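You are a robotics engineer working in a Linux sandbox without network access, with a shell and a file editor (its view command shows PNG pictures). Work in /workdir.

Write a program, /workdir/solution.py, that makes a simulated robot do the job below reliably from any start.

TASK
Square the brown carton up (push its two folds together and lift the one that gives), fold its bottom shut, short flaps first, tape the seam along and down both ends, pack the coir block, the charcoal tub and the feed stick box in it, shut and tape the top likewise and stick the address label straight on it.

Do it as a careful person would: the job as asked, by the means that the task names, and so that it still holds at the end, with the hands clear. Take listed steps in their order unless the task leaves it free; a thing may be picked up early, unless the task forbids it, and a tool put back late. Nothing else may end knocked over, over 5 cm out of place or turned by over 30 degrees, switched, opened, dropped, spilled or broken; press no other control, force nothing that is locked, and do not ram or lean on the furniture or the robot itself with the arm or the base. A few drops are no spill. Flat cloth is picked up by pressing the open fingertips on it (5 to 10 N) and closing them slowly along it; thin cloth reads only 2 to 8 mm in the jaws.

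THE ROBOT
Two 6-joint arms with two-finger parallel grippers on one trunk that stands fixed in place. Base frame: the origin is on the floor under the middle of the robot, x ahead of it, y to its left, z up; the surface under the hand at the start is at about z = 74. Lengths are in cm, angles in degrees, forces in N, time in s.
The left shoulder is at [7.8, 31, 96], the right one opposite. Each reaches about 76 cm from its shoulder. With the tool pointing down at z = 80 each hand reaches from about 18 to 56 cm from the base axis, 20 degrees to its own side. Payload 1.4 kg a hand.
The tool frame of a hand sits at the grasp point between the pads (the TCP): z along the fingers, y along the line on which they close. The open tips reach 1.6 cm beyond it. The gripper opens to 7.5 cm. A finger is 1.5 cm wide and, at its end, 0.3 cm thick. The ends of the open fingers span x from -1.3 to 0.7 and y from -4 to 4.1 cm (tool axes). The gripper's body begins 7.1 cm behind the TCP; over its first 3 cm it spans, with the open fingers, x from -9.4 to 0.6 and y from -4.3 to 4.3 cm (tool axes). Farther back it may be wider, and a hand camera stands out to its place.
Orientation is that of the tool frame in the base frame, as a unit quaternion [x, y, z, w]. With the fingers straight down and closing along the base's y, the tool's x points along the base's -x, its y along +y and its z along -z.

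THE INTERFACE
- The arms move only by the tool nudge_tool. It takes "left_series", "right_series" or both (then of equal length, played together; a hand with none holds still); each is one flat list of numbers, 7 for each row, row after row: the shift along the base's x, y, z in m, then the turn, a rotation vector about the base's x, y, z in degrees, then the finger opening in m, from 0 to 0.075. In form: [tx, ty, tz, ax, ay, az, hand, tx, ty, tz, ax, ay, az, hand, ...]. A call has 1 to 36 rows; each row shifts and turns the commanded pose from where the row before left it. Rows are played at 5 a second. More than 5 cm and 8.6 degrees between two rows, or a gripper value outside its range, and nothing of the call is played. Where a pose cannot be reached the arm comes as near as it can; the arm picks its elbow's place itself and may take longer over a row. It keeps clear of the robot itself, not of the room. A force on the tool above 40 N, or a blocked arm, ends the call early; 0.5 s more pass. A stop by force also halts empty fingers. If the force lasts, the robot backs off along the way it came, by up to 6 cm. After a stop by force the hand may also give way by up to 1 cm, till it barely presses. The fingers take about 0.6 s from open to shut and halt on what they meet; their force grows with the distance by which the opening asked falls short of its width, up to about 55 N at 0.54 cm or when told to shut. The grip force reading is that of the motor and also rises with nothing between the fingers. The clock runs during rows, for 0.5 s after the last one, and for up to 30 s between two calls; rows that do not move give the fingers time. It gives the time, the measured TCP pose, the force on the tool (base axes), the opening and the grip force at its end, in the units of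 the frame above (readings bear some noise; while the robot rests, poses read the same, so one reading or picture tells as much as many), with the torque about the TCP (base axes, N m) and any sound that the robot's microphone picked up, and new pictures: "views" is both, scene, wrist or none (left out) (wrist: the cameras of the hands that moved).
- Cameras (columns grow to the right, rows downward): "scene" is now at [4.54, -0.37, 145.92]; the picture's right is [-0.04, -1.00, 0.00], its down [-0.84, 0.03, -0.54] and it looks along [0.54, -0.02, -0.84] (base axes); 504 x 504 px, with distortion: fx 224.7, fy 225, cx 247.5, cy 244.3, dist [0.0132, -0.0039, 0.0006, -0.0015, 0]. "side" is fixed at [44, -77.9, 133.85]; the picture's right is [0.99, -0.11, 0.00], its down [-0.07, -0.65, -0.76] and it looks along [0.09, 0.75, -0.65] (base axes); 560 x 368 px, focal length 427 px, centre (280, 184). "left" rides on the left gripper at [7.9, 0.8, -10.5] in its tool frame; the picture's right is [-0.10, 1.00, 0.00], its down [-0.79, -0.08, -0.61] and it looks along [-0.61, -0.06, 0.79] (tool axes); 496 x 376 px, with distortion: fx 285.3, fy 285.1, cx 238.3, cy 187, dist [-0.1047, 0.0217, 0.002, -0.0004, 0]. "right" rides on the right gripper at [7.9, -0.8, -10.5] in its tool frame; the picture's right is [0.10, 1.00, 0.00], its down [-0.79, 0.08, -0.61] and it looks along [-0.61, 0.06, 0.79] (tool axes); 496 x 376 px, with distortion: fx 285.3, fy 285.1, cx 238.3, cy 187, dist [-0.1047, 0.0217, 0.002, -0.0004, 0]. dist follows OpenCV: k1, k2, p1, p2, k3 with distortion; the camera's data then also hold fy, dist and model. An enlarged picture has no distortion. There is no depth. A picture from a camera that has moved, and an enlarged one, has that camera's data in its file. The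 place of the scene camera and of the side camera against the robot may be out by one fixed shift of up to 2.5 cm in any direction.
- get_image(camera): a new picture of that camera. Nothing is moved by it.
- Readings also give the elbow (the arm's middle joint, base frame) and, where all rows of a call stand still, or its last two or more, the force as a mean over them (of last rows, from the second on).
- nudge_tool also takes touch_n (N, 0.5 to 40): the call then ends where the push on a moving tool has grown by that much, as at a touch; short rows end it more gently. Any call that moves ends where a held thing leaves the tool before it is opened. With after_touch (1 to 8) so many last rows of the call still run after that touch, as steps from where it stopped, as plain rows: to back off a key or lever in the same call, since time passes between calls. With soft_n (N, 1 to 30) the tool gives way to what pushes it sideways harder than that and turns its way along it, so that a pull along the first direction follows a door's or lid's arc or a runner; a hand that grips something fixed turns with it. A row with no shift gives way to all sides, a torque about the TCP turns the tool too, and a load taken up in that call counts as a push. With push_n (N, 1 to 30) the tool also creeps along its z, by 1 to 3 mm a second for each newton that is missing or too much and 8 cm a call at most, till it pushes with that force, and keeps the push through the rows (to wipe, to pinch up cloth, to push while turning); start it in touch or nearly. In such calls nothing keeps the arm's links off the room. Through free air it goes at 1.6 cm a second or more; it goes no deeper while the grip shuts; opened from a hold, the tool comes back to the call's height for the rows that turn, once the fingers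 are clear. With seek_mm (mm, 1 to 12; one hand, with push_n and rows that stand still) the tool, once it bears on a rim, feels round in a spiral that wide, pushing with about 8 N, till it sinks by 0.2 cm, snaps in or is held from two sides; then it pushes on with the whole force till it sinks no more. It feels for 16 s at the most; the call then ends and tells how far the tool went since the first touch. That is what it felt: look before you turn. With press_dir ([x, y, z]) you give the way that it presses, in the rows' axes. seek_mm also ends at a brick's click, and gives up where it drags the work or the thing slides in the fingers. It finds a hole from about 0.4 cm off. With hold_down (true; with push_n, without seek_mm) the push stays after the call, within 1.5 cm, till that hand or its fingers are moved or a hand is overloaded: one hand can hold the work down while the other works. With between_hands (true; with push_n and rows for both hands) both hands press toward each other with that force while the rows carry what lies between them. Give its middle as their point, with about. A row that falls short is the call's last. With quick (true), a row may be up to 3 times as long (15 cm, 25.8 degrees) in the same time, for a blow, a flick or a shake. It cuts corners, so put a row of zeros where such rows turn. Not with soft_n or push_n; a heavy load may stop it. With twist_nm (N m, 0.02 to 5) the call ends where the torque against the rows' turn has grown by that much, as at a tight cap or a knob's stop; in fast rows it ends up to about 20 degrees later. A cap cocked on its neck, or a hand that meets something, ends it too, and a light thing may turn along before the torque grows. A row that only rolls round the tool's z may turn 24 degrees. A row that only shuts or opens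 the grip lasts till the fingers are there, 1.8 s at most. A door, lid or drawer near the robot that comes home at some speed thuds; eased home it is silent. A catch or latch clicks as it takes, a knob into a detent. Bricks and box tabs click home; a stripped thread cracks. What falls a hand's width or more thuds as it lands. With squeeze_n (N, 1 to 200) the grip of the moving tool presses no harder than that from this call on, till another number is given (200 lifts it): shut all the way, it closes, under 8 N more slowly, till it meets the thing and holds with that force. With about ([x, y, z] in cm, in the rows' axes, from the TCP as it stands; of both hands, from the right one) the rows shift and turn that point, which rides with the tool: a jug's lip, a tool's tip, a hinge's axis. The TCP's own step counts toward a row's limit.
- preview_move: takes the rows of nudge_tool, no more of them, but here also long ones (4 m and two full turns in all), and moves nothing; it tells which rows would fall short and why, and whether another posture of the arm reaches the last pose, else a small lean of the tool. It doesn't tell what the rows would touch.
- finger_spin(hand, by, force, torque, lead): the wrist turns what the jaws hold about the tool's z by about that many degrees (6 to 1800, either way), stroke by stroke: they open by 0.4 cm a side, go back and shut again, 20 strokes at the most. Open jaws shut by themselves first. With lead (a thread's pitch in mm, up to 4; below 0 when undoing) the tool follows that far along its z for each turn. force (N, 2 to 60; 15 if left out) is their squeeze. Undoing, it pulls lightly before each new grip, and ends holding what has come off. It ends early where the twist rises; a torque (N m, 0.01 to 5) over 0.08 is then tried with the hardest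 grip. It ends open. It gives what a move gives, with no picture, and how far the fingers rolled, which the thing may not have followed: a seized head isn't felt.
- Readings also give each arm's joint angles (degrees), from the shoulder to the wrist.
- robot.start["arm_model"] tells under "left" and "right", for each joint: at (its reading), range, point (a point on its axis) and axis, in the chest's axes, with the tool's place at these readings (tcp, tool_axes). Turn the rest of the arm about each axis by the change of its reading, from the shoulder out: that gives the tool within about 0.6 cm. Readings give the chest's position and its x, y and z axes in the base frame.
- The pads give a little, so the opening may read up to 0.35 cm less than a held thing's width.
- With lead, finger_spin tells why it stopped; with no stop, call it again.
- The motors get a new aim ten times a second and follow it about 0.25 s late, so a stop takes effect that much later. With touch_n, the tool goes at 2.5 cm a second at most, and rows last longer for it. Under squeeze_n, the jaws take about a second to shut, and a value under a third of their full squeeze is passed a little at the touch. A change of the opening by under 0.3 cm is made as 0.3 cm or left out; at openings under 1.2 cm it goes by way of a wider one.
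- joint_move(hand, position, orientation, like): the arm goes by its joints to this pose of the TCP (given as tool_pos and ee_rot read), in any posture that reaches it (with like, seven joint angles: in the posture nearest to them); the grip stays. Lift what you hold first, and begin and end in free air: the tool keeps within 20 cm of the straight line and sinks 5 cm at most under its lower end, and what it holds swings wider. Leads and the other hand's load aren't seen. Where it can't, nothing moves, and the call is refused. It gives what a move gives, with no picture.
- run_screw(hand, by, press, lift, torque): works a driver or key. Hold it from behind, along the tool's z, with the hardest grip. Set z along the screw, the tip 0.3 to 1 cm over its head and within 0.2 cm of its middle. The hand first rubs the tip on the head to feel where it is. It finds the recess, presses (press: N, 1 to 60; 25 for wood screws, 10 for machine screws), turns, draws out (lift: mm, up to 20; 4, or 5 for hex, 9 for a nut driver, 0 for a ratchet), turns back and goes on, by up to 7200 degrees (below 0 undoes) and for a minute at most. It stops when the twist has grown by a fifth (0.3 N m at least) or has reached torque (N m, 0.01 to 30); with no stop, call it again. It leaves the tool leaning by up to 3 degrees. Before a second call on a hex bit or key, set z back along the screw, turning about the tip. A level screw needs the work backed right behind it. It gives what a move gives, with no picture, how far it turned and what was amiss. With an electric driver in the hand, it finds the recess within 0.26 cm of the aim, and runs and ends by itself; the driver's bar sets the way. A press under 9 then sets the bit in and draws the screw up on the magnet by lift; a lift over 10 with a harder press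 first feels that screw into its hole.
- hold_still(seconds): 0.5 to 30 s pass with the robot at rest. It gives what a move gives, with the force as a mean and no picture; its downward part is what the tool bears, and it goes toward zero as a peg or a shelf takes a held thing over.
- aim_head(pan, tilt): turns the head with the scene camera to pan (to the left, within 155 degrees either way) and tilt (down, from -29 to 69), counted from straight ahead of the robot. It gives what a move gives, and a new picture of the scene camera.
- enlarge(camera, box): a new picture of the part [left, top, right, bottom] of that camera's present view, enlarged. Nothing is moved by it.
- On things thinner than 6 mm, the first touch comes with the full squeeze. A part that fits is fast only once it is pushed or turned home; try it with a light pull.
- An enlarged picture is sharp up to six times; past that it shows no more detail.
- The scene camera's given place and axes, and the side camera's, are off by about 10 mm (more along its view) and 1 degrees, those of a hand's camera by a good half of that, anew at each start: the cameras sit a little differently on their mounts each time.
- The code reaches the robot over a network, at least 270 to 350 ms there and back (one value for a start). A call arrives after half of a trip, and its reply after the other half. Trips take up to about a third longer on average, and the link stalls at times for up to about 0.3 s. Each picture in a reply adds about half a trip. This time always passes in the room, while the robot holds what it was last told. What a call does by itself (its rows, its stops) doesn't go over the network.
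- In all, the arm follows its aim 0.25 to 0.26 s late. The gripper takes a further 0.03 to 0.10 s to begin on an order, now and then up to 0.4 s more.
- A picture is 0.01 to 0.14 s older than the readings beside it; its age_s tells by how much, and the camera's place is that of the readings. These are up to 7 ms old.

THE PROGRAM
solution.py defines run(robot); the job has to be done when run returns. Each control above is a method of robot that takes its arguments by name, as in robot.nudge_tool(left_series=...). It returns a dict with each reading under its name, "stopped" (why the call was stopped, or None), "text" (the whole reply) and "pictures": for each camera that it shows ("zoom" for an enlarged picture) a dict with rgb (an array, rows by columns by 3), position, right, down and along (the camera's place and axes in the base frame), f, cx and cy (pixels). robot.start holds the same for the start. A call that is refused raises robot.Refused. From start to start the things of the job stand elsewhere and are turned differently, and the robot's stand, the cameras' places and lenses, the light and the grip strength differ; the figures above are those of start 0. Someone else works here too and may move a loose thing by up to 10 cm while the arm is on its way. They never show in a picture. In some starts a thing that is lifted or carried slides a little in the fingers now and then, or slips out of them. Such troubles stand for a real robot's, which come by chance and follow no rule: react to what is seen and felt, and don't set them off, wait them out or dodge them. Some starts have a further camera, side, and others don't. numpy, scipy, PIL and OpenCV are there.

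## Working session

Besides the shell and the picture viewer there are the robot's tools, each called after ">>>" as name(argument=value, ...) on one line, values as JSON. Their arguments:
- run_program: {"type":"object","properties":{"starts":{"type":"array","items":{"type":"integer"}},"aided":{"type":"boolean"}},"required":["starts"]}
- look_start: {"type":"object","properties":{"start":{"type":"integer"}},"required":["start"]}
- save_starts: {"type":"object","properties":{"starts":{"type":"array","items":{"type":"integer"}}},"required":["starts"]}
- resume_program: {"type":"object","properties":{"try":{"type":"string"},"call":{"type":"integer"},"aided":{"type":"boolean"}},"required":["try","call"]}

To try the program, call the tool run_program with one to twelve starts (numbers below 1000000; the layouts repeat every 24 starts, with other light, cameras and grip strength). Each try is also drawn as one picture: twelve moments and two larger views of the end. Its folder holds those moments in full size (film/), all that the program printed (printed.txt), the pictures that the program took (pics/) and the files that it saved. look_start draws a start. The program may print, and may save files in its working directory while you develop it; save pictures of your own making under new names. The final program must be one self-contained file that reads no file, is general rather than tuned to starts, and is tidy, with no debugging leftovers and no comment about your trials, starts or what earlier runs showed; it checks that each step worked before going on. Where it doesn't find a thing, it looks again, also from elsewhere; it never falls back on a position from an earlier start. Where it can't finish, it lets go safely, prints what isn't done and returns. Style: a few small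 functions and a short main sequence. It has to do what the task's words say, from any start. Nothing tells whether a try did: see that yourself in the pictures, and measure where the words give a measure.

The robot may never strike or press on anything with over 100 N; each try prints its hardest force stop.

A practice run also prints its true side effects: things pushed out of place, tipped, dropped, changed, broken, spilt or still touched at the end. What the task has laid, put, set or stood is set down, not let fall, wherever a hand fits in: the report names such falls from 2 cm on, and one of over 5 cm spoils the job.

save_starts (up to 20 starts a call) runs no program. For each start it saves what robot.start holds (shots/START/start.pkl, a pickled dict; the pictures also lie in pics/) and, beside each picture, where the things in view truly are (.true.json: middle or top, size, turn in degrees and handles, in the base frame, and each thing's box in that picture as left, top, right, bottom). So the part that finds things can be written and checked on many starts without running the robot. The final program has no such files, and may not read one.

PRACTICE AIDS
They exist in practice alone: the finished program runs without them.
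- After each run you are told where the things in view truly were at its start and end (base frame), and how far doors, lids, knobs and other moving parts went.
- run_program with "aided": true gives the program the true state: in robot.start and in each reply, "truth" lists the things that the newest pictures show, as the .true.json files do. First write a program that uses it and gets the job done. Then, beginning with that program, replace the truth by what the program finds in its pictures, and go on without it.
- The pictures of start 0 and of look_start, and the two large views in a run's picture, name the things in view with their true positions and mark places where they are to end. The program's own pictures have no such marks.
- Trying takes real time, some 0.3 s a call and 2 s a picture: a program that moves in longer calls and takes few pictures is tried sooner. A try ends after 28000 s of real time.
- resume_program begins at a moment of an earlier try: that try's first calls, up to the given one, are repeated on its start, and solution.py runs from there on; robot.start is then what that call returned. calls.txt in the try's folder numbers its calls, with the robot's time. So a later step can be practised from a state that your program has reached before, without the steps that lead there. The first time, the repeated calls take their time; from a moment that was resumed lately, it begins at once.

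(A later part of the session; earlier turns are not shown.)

```bash
cd /workdir; ls; wc -l src/*.py
```

```text
b.py
m
old
pics
runs
shots
solution.py
src
start0
tmp
   205 src/a_geo.py
   118 src/b_view.py
   120 src/b_wshape.py
   124 src/c_rig.py
   122 src/d_cal.py
    94 src/dev1.py
   171 src/e_plan.py
    67 src/f_carton.py
    39 src/g_a_things.py
    71 src/g_job.py
   139 src/g_look.py
   135 src/g_see.py
   174 src/h_square.py
    36 src/harness.py
   136 src/i_turn.py
   121 src/j_flaps.py
   198 src/k_tape.py
   142 src/l_pack.py
    67 src/m_label.py
    51 src/y_main.py
  2330 total
```

```bash
cd /workdir; cat src/a_geo.py src/b_view.py src/c_rig.py
```

```text
import copy
from collections import namedtuple
from itertools import chain, product, repeat

import cv2
import numpy as np
from scipy.ndimage import map_coordinates
from scipy.optimize import least_squares
from scipy.spatial.transform import Rotation

X, Y, Z = np.eye(3)
SIDE = {"left": 1.0, "right": -1.0}
TABLE = 74.0
OPEN, SHUT = 7.5, 0.0


class Failed(Exception):
    """A step did not work and could not be put right."""


# ---------------------------------------------------------------- geometry

def vec(*values):
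    return np.array(values, float)


def norm(v):
    return float(np.linalg.norm(v))


def unit(v):
    return np.asarray(v, float) / norm(v)


def from_rotvec(degrees):
    return cv2.Rodrigues(np.radians(np.asarray(degrees, float)))[0]


def rotvec(matrix):
    return Rotation.from_matrix(matrix).as_rotvec(degrees=True)


def rot(axis, degrees):
    return from_rotvec(unit(axis) * degrees)


def sin(degrees):
    return np.sin(np.radians(degrees))


def cos(degrees):
    return np.cos(np.radians(degrees))


def heading(degrees):
    return vec(cos(degrees), sin(degrees), 0)


def bearing(v):
    return float(np.degrees(np.arctan2(v[1], v[0])))


def wrap(degrees, period=360.0):
    return (degrees + period / 2) % period - period / 2


def cross(a, b):
    return vec(a[1] * b[2] - a[2] * b[1], a[2] * b[0] - a[0] * b[2], a[0] * b[1] - a[1] * b[0])


def tool_axes(along, camera_side):
    """Tool frame with its fingers along one direction and its camera towards another."""
    z = unit(along)
    x = unit(camera_side - z * np.dot(camera_side, z))
    return np.column_stack([x, cross(z, x), z])


class Pose:
    """A place and axes. pose @ other chains two poses, pose @ points carries points into the room."""

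    def __init__(self, pos=(0, 0, 0), axes=np.eye(3)):
        self.pos, self.axes = np.array(pos, float), np.array(axes, float)

    def __matmul__(self, other):
        if isinstance(other, Pose):
            return Pose(self @ other.pos, self.axes @ other.axes)
        return self.pos + np.asarray(other, float) @ self.axes.T

    def __add__(self, shift):
        return Pose(self.pos + shift, self.axes)

    def __sub__(self, shift):
        return Pose(self.pos - shift, self.axes)

    def inverse(self):
        return Pose(-self.pos @ self.axes, self.axes.T)

    def turned(self, matrix, about):
        return Pose(about + matrix @ (self.pos - about), matrix @ self.axes)

    def towards(self, other, part):
        turn = from_rotvec(rotvec(other.axes @ self.axes.T) * part)
        return Pose(self.pos + (other.pos - self.pos) * part, turn @ self.axes)

    def gap(self, other):
        return norm(other.pos - self.pos), norm(rotvec(other.axes @ self.axes.T))


def placed(point, axes, at):
    """The pose with these axes that puts its own point `at` on `point`."""
    return Pose(point - axes @ at, axes)


def level(x, y, yaw, z=TABLE):
    return Pose((x, y, z), rot(Z, yaw))


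# ---------------------------------------------------------------- arm kinematics

JOINT_LOW = vec(-148, -88, 2, -88, -88, -118)
JOINT_HIGH = vec(148, 118, 175, 88, 88, 118)
STIFFNESS = vec(160, 260, 170, 16, 16, 10.5)  # N m per radian
WRIST_TO_TCP = vec(4.4, 0, 16.63)
UPPER, FORE, FORE_BEND, WRIST = 26.4, 25.22, 13.76, 7.4
TIP = vec(0.2, 0, 1.6)
DOWN = tool_axes(-Z, -X)


def arm_base(hand):
    return vec(6, 30 * SIDE[hand], 96)


def arm_links(hand, q):
    """Shoulder, elbow, wrist joint, wrist centre and the tool pose for joint angles."""
    out, side = heading(q[0]), heading(q[0] + 90)
    upper, fore, last = (out * sin(a) + Z * cos(a) for a in (q[1], q[1] + q[2] - FORE_BEND, sum(q[1:4])))
    shoulder = arm_base(hand) + 2 * out
    elbow = shoulder + UPPER * upper
    joint = elbow + FORE * fore
    centre = joint + WRIST * last
    axes = np.column_stack([cross(side, last), side, last]) @ rot(X, q[4]) @ rot(Z, q[5])
    return shoulder, elbow, joint, centre, Pose(centre + axes @ WRIST_TO_TCP, axes)


def tool_pose(hand, q):
    return arm_links(hand, q)[4]


def joints_for(hand, pose):
    """Elbow-up joint angles for a tool pose, and how many degrees they keep from their limits."""
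    centre = pose @ -WRIST_TO_TCP - arm_base(hand)
    out, side = heading(bearing(centre)), heading(bearing(centre) + 90)
    z = pose.axes[:, 2]
    swing = -np.degrees(np.arcsin(np.clip(z @ side, -1, 1)))
    pitch = wrap(np.degrees(np.arctan2(z @ out, z[2])) - 135) + 135
    last = out * sin(pitch) + Z * cos(pitch)
    unrolled = np.column_stack([cross(side, last), side, last]) @ rot(X, swing)
    roll = bearing(pose.axes[:, 0] @ unrolled)
    joint = centre - WRIST * last - 2 * out
    reach = norm(joint)
    bend = np.arccos(np.clip((reach ** 2 - UPPER ** 2 - FORE ** 2) / (2 * UPPER * FORE), -1, 1))
    lift = np.degrees(np.arctan2(joint @ out, joint[2])
                      - np.arctan2(FORE * np.sin(bend), UPPER + FORE * np.cos(bend)))
    elbow = np.degrees(bend) + FORE_BEND
    q = vec(bearing(centre), lift, elbow, pitch - lift - elbow, swing, roll)
    return q, min((q - JOINT_LOW).min(), (JOINT_HIGH - q).min(), 4 * (UPPER + FORE - 0.5 - reach))


class Arm:
    """Converts between the poses that an arm's motors read and where its hand truly is."""

    def __init__(self, hand):
        self.hand = hand
        self.mount = np.zeros(3)
        self.set_errors(np.zeros(15))

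    def set_errors(self, errors):
        self.errors, self.offsets = errors, errors[:6]
        self.base = Pose(errors[6:9]) @ Pose().turned(from_rotvec(errors[9:12]), arm_base(self.hand))
        self.camera_turn = from_rotvec(errors[12:15])

    def pose_at(self, q):
        return self.base @ tool_pose(self.hand, q + self.offsets)

    def joints(self, pose):
        q, margin = joints_for(self.hand, self.base.inverse() @ pose)
        q = q - self.offsets
        return q, min(margin, (q - JOINT_LOW).min(), (JOINT_HIGH - q).min())

    def true(self, reading):
        return self.pose_at(joints_for(self.hand, reading)[0])

    def reading(self, pose):
        return tool_pose(self.hand, self.joints(pose)[0])

    def pressing(self, pose, force, at=TIP):
        """The pose to aim at so that the soft joints hold the tool at `pose`, its point `at` pushing with force."""
        q = self.joints(pose)[0]
        levers = np.array([self.pose_at(q + step) @ at - self.pose_at(q) @ at for step in 0.01 * np.eye(6)])
        return self.pose_at(q + np.degrees(np.degrees(levers @ force) / STIFFNESS))

    def camera(self, q, nominal):
        return self.pose_at(q) @ Pose(nominal.pos + self.mount, self.camera_turn @ nominal.axes)


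# ---------------------------------------------------------------- pictures

class View:
    """A picture together with the camera that took it."""

    def __init__(self, picture):
        self.rgb = np.asarray(picture["rgb"])
        axes = np.column_stack([picture["right"], picture["down"], picture["along"]])
        self.camera = Pose(picture["position"], Rotation.from_matrix(axes).as_matrix())
        self.focal = vec(picture["f"], picture.get("fy", picture["f"]))
        self.centre = vec(picture["cx"], picture["cy"])
        self.dist = np.array(picture.get("dist", [0] * 5), float)
        self.size = vec(*self.rgb.shape[1::-1])

    def pixels(self, points):
        p = self.camera.inverse() @ points
        depth = np.maximum(p[..., 2], 0.5)
        x, y = np.clip(p[..., 0] / depth, -1.6, 1.6), np.clip(p[..., 1] / depth, -1.6, 1.6)
        k1, k2, p1, p2, _ = self.dist
        r2 = x * x + y * y
        gain = 1 + k1 * r2 + k2 * r2 * r2
        return self.centre + self.focal * np.stack([x * gain + 2 * p1 * x * y + p2 * (r2 + 2 * x * x),
                                                    y * gain + p1 * (r2 + 2 * y * y) + 2 * p2 * x * y], -1)

    def rays(self, pixels):
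        flat = (np.asarray(pixels, float).reshape(-1, 1, 2) - self.centre) / self.focal
        flat = cv2.undistortPoints(flat, np.eye(3), self.dist)[:, 0]
        rays = np.column_stack([flat, np.ones(len(flat))]) @ self.camera.axes.T
        return rays.reshape(np.shape(pixels)[:-1] + (3,))

    def on_plane(self, pixels, point, normal=Z):
        rays, eye = self.rays(pixels), self.camera.pos
        return eye + rays * (np.dot(point - eye, normal) / (rays @ normal))[..., None]

    def shows(self, pixels, border=2):
        return ((pixels > border) & (pixels < self.size - 1 - border)).all(-1)

    def warmth(self):
        """How much redder than blue each pixel is; card stands out from the table by this."""
        rgb = self.rgb.astype(np.float32)
        return cv2.GaussianBlur((rgb[..., 0] - rgb[..., 2]) / (rgb.sum(2) + 10), (0, 0), 0.7)


def sample(image, pixels, order=1):
    return map_coordinates(image, [pixels[..., 1], pixels[..., 0]], order=order, mode="nearest")


class Edges:
    """Points along the straight edges of a thing, each with the way out of the thing."""

    def __init__(self, segments, spacing=0.5):
        rows = [(a + (b - a) * part, unit(b - a), out)
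                for a, b, out in (np.array(s, float) for s in segments)
                for part in np.linspace(0, 1, max(2, int(norm(b - a) / spacing)))]
        self.points, self.along, self.out = (np.array(column) for column in zip(*rows))

    def in_view(self, view, pose):
        """The points' pixels and the outward normals of the edges there."""
        at = view.pixels(pose @ self.points)
        normal = (view.pixels(pose @ (self.points + 0.1 * self.along)) - at)[:, ::-1] * (1, -1)
        normal /= np.linalg.norm(normal, axis=1, keepdims=True) + 1e-9
        outward = ((view.pixels(pose @ (self.points + 0.1 * self.out)) - at) * normal).sum(1)
        return at, normal * np.sign(outward)[:, None]


class Match:
    """Where a picture shows the card's edges, looked for within `reach` pixels of where they should be."""

    def __init__(self, view, edges, pose, reach, shift=(0, 0)):
        at, normal = edges.in_view(view, pose)
        at = at + shift
        steps = np.arange(-reach - 1.5, reach + 1.6, 0.5)
        lines = at[:, None] + normal[:, None] * steps[:, None]
        warmth = sample(view.warmth(), lines)
        dark = cv2.dilate((view.rgb.max(2) < 0.45 * np.percentile(view.rgb, 80)).astype(np.uint8), np.ones((5, 5)))
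        hidden = (sample(dark, lines, 0) > 0) | ~view.shows(lines)
        drop = (warmth[:, :-4] - warmth[:, 4:]) * ~(hidden[:, :-4] | hidden[:, 4:])
        drop *= warmth[:, 4:] < 0.6 * warmth[:, :-4] + 0.02
        best = drop[:, 1:-1].argmax(1) + 1
        before, peak, after = (drop[np.arange(len(at)), best + k] for k in (-1, 0, 1))
        offset = steps[best + 2] + 0.25 * (before - after) / np.minimum(before - 2 * peak + after, -1e-6)
        found = (peak > 0.035) & (before > 0) & (after > 0)
        self.view, self.points = view, edges.points[found]
        self.pixels, self.normal = (at + normal * offset[:, None])[found], normal[found]

    def misfit(self, pose):
        return ((self.view.pixels(pose @ self.points) - self.pixels) * self.normal).sum(1)


def best_shift(view, edges, pose, reach):
    """The shift in the picture that lays the most of these edges on edges of card."""
    at, normal = edges.in_view(view, pose)
    warmth = cv2.GaussianBlur(view.warmth(), (0, 0), 2.5)
    grid = np.arange(-reach, reach + 1, 3.0)
    shifts = np.stack(np.meshgrid(grid, grid), -1).reshape(-1, 1, 2)
    drop = sample(warmth, at + shifts - 7 * normal) - sample(warmth, at + shifts + 7 * normal)
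    return shifts[(np.clip(drop, -0.15, 0.15) * view.shows(at + shifts)).sum(1).argmax(), 0]


def fingertips(pictures):
    """The pixels of the two open fingertips, from hand pictures with bright things behind them."""
    bright = np.percentile([p.max(2) for p in pictures], 75, axis=0).astype(np.float32)
    bright = cv2.resize(bright, None, fx=4, fy=4, interpolation=cv2.INTER_CUBIC)
    rows = len(bright)
    limit = (np.percentile(bright[rows * 2 // 3:], 20) + np.median(bright[rows // 4:rows // 2])) / 2
    mask = cv2.morphologyEx((bright < limit).astype(np.uint8), cv2.MORPH_OPEN, np.ones((5, 5)))
    mask[:rows * 3 // 10] = 0
    labels = cv2.connectedComponents(mask)[1]
    v, u = np.nonzero(labels == np.bincount(labels[rows * 3 // 4:].ravel(), minlength=2)[1:].argmax() + 1)
    pixels = (np.column_stack([u, v]) + 0.5) / 4 - 0.5
    tips = []
    for side in (-1, 1):
        half = pixels[(pixels[:, 0] - bright.shape[1] / 8) * side > 25]
        height = half @ vec(-0.3 * side, -1)
        tips.append(half[height > height.max() - 1].mean(0) if len(half) else (0, 0))
    return np.array(tips)


# ---------------------------------------------------------------- the robot

def hand_camera(hand):
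    s = SIDE[hand]
    along, down = vec(-0.61, -0.06 * s, 0.79), vec(-0.79, -0.08 * s, -0.61)
    return Pose((7.9, 0.8 * s, -10.5), tool_axes(along, cross(down, along)))


class Rig:
    """The robot, moved and read in true room coordinates."""

    def __init__(self, robot):
        self.robot, self.state = robot, robot.start
        self.arms = {hand: Arm(hand) for hand in SIDE}
        self.sent = {hand: self.read(hand) for hand in SIDE}
        self.grip = {hand: OPEN for hand in SIDE}
        self.head, self.whole = Pose(), None
        self.greys = {camera: [] for camera in ("scene", *SIDE)}

    def read(self, hand):
        return Pose(self.state[hand + "_tool_pos"], Rotation.from_quat(self.state[hand + "_ee_rot"]).as_matrix())

    def pose(self, hand):
        return self.arms[hand].true(self.read(hand))

    def aim(self, hand):
        return self.arms[hand].true(self.sent[hand])

    def force(self, hand):
        return np.array(self.state[hand + "_wrist_force"])

    def width(self, hand):
        return self.state[hand + "_gripper_width"]

    def _steps(self, ways, grip, speed):
        """Cuts the hands' ways into rows of equal number, each a pose and an opening."""
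        steps = {hand: [] for hand in ways}
        last = {hand: self.aim(hand) for hand in ways}
        for leg in zip(*ways.values()):
            gaps = [last[hand].gap(pose) for hand, pose in zip(ways, leg)]
            count = int(max(max(length / speed, angle / min(7.0, 4 * speed)) for length, angle in gaps) + 0.999) or 1
            for hand, pose in zip(ways, leg):
                opening = self.grip[hand] if grip is None else grip
                steps[hand] += [(last[hand].towards(pose, (k + 1) / count), opening) for k in range(count)]
                last[hand] = pose
        return steps

    def _rows(self, hand, steps):
        rows = []
        for pose, self.grip[hand] in steps:
            last, new = self.sent[hand], self.arms[hand].reading(pose)
            rows += [*(new.pos - last.pos) / 100, *rotvec(new.axes @ last.axes.T), self.grip[hand] / 100]
            self.sent[hand] = new
        return [float(value) for value in rows]

    def move(self, ways, speed=3.0, grip=None, rest=0, **options):
        """Moves hands along {hand: pose or poses}, speed cm a row; with touch_n, tells whether they went all the way."""
        ways = {hand: [way] if isinstance(way, Pose) else list(way) for hand, way in ways.items()}
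        steps = self._steps(ways, grip, speed)
        steps = {hand: rows + rows[-1:] * rest for hand, rows in steps.items()}
        for first in range(0, len(next(iter(steps.values()))), 36):
            series = {hand: self._rows(hand, rows[first:first + 36]) for hand, rows in steps.items()}
            stopped = self._play(series, options)
            if stopped and "touch_n" in options and "left the tool" not in stopped:
                return False
            if stopped:
                raise Failed("a move was " + stopped.split(";")[0])
        return True

    def _play(self, series, options):
        self.state = self.robot.nudge_tool(**{hand + "_series": rows for hand, rows in series.items()}, **options)
        for hand in SIDE:
            if self.state["stopped"] or hand + " hand out of reach" in self.state["text"]:
                self.sent[hand] = self.read(hand)
        return self.state["stopped"]

    def set_grip(self, hand, width, rest=1, **options):
        self._play({hand: self._rows(hand, [(self.aim(hand), width)] * (1 + rest))}, options)
        return self.width(hand)

    def touch(self, hand, direction, distance):
        """Feels ahead until it is stopped twice at the same place; gives the hand's pose there."""
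        goal, felt = self.aim(hand) + direction * distance, None
        while not self.move({hand: goal}, speed=0.3, touch_n=9):
            if felt and (self.pose(hand).pos - felt.pos) @ direction < 0.2:
                return self.pose(hand)
            felt = self.pose(hand)
        raise Failed("the %s hand felt nothing where it should have" % hand)

    def heard(self, sound):
        return any("heard" in line and sound in line for line in self.state["text"].splitlines())

    def _view(self, camera, reply, name):
        view = View(reply["pictures"][name])
        if camera in SIDE:
            reading = self.read(camera)
            view.q, view.nominal = joints_for(camera, reading)[0], reading.inverse() @ view.camera
        else:
            view.nominal = view.camera
        greys = self.greys[camera] = (self.greys[camera] + [grey_tint(view.rgb)])[:8]
        view.source, view.grey = camera, vec(*np.percentile(greys, 25, axis=0)[:2], np.median(greys, 0)[2])
        return self.locate(view)

    def locate(self, view):
        """Gives a view its camera's true pose."""
        known = view.source in SIDE
        view.camera = self.arms[view.source].camera(view.q, view.nominal) if known else self.head @ view.nominal
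        return view

    def look(self, camera):
        return self._view(camera, self.robot.get_image(camera=camera), camera)

    def face_table(self):
        self.whole = self._view("scene", self.robot.aim_head(pan=-15, tilt=58), "scene")

    def zoom(self, points):
        """An enlarged picture of the scene camera round these points."""
        whole = self.locate(self.whole)
        pixels = whole.pixels(points)
        low, high = pixels.min(0), pixels.max(0)
        half = whole.size * min(0.5, max(((high - low) / whole.size).max() / 2, 0.06))
        middle = np.clip((low + high) / 2, half, whole.size - half)
        box = [float(value) for value in (*(middle - half), *(middle + half))]
        return self._view("scene", self.robot.enlarge(camera="scene", box=box), "zoom")
```

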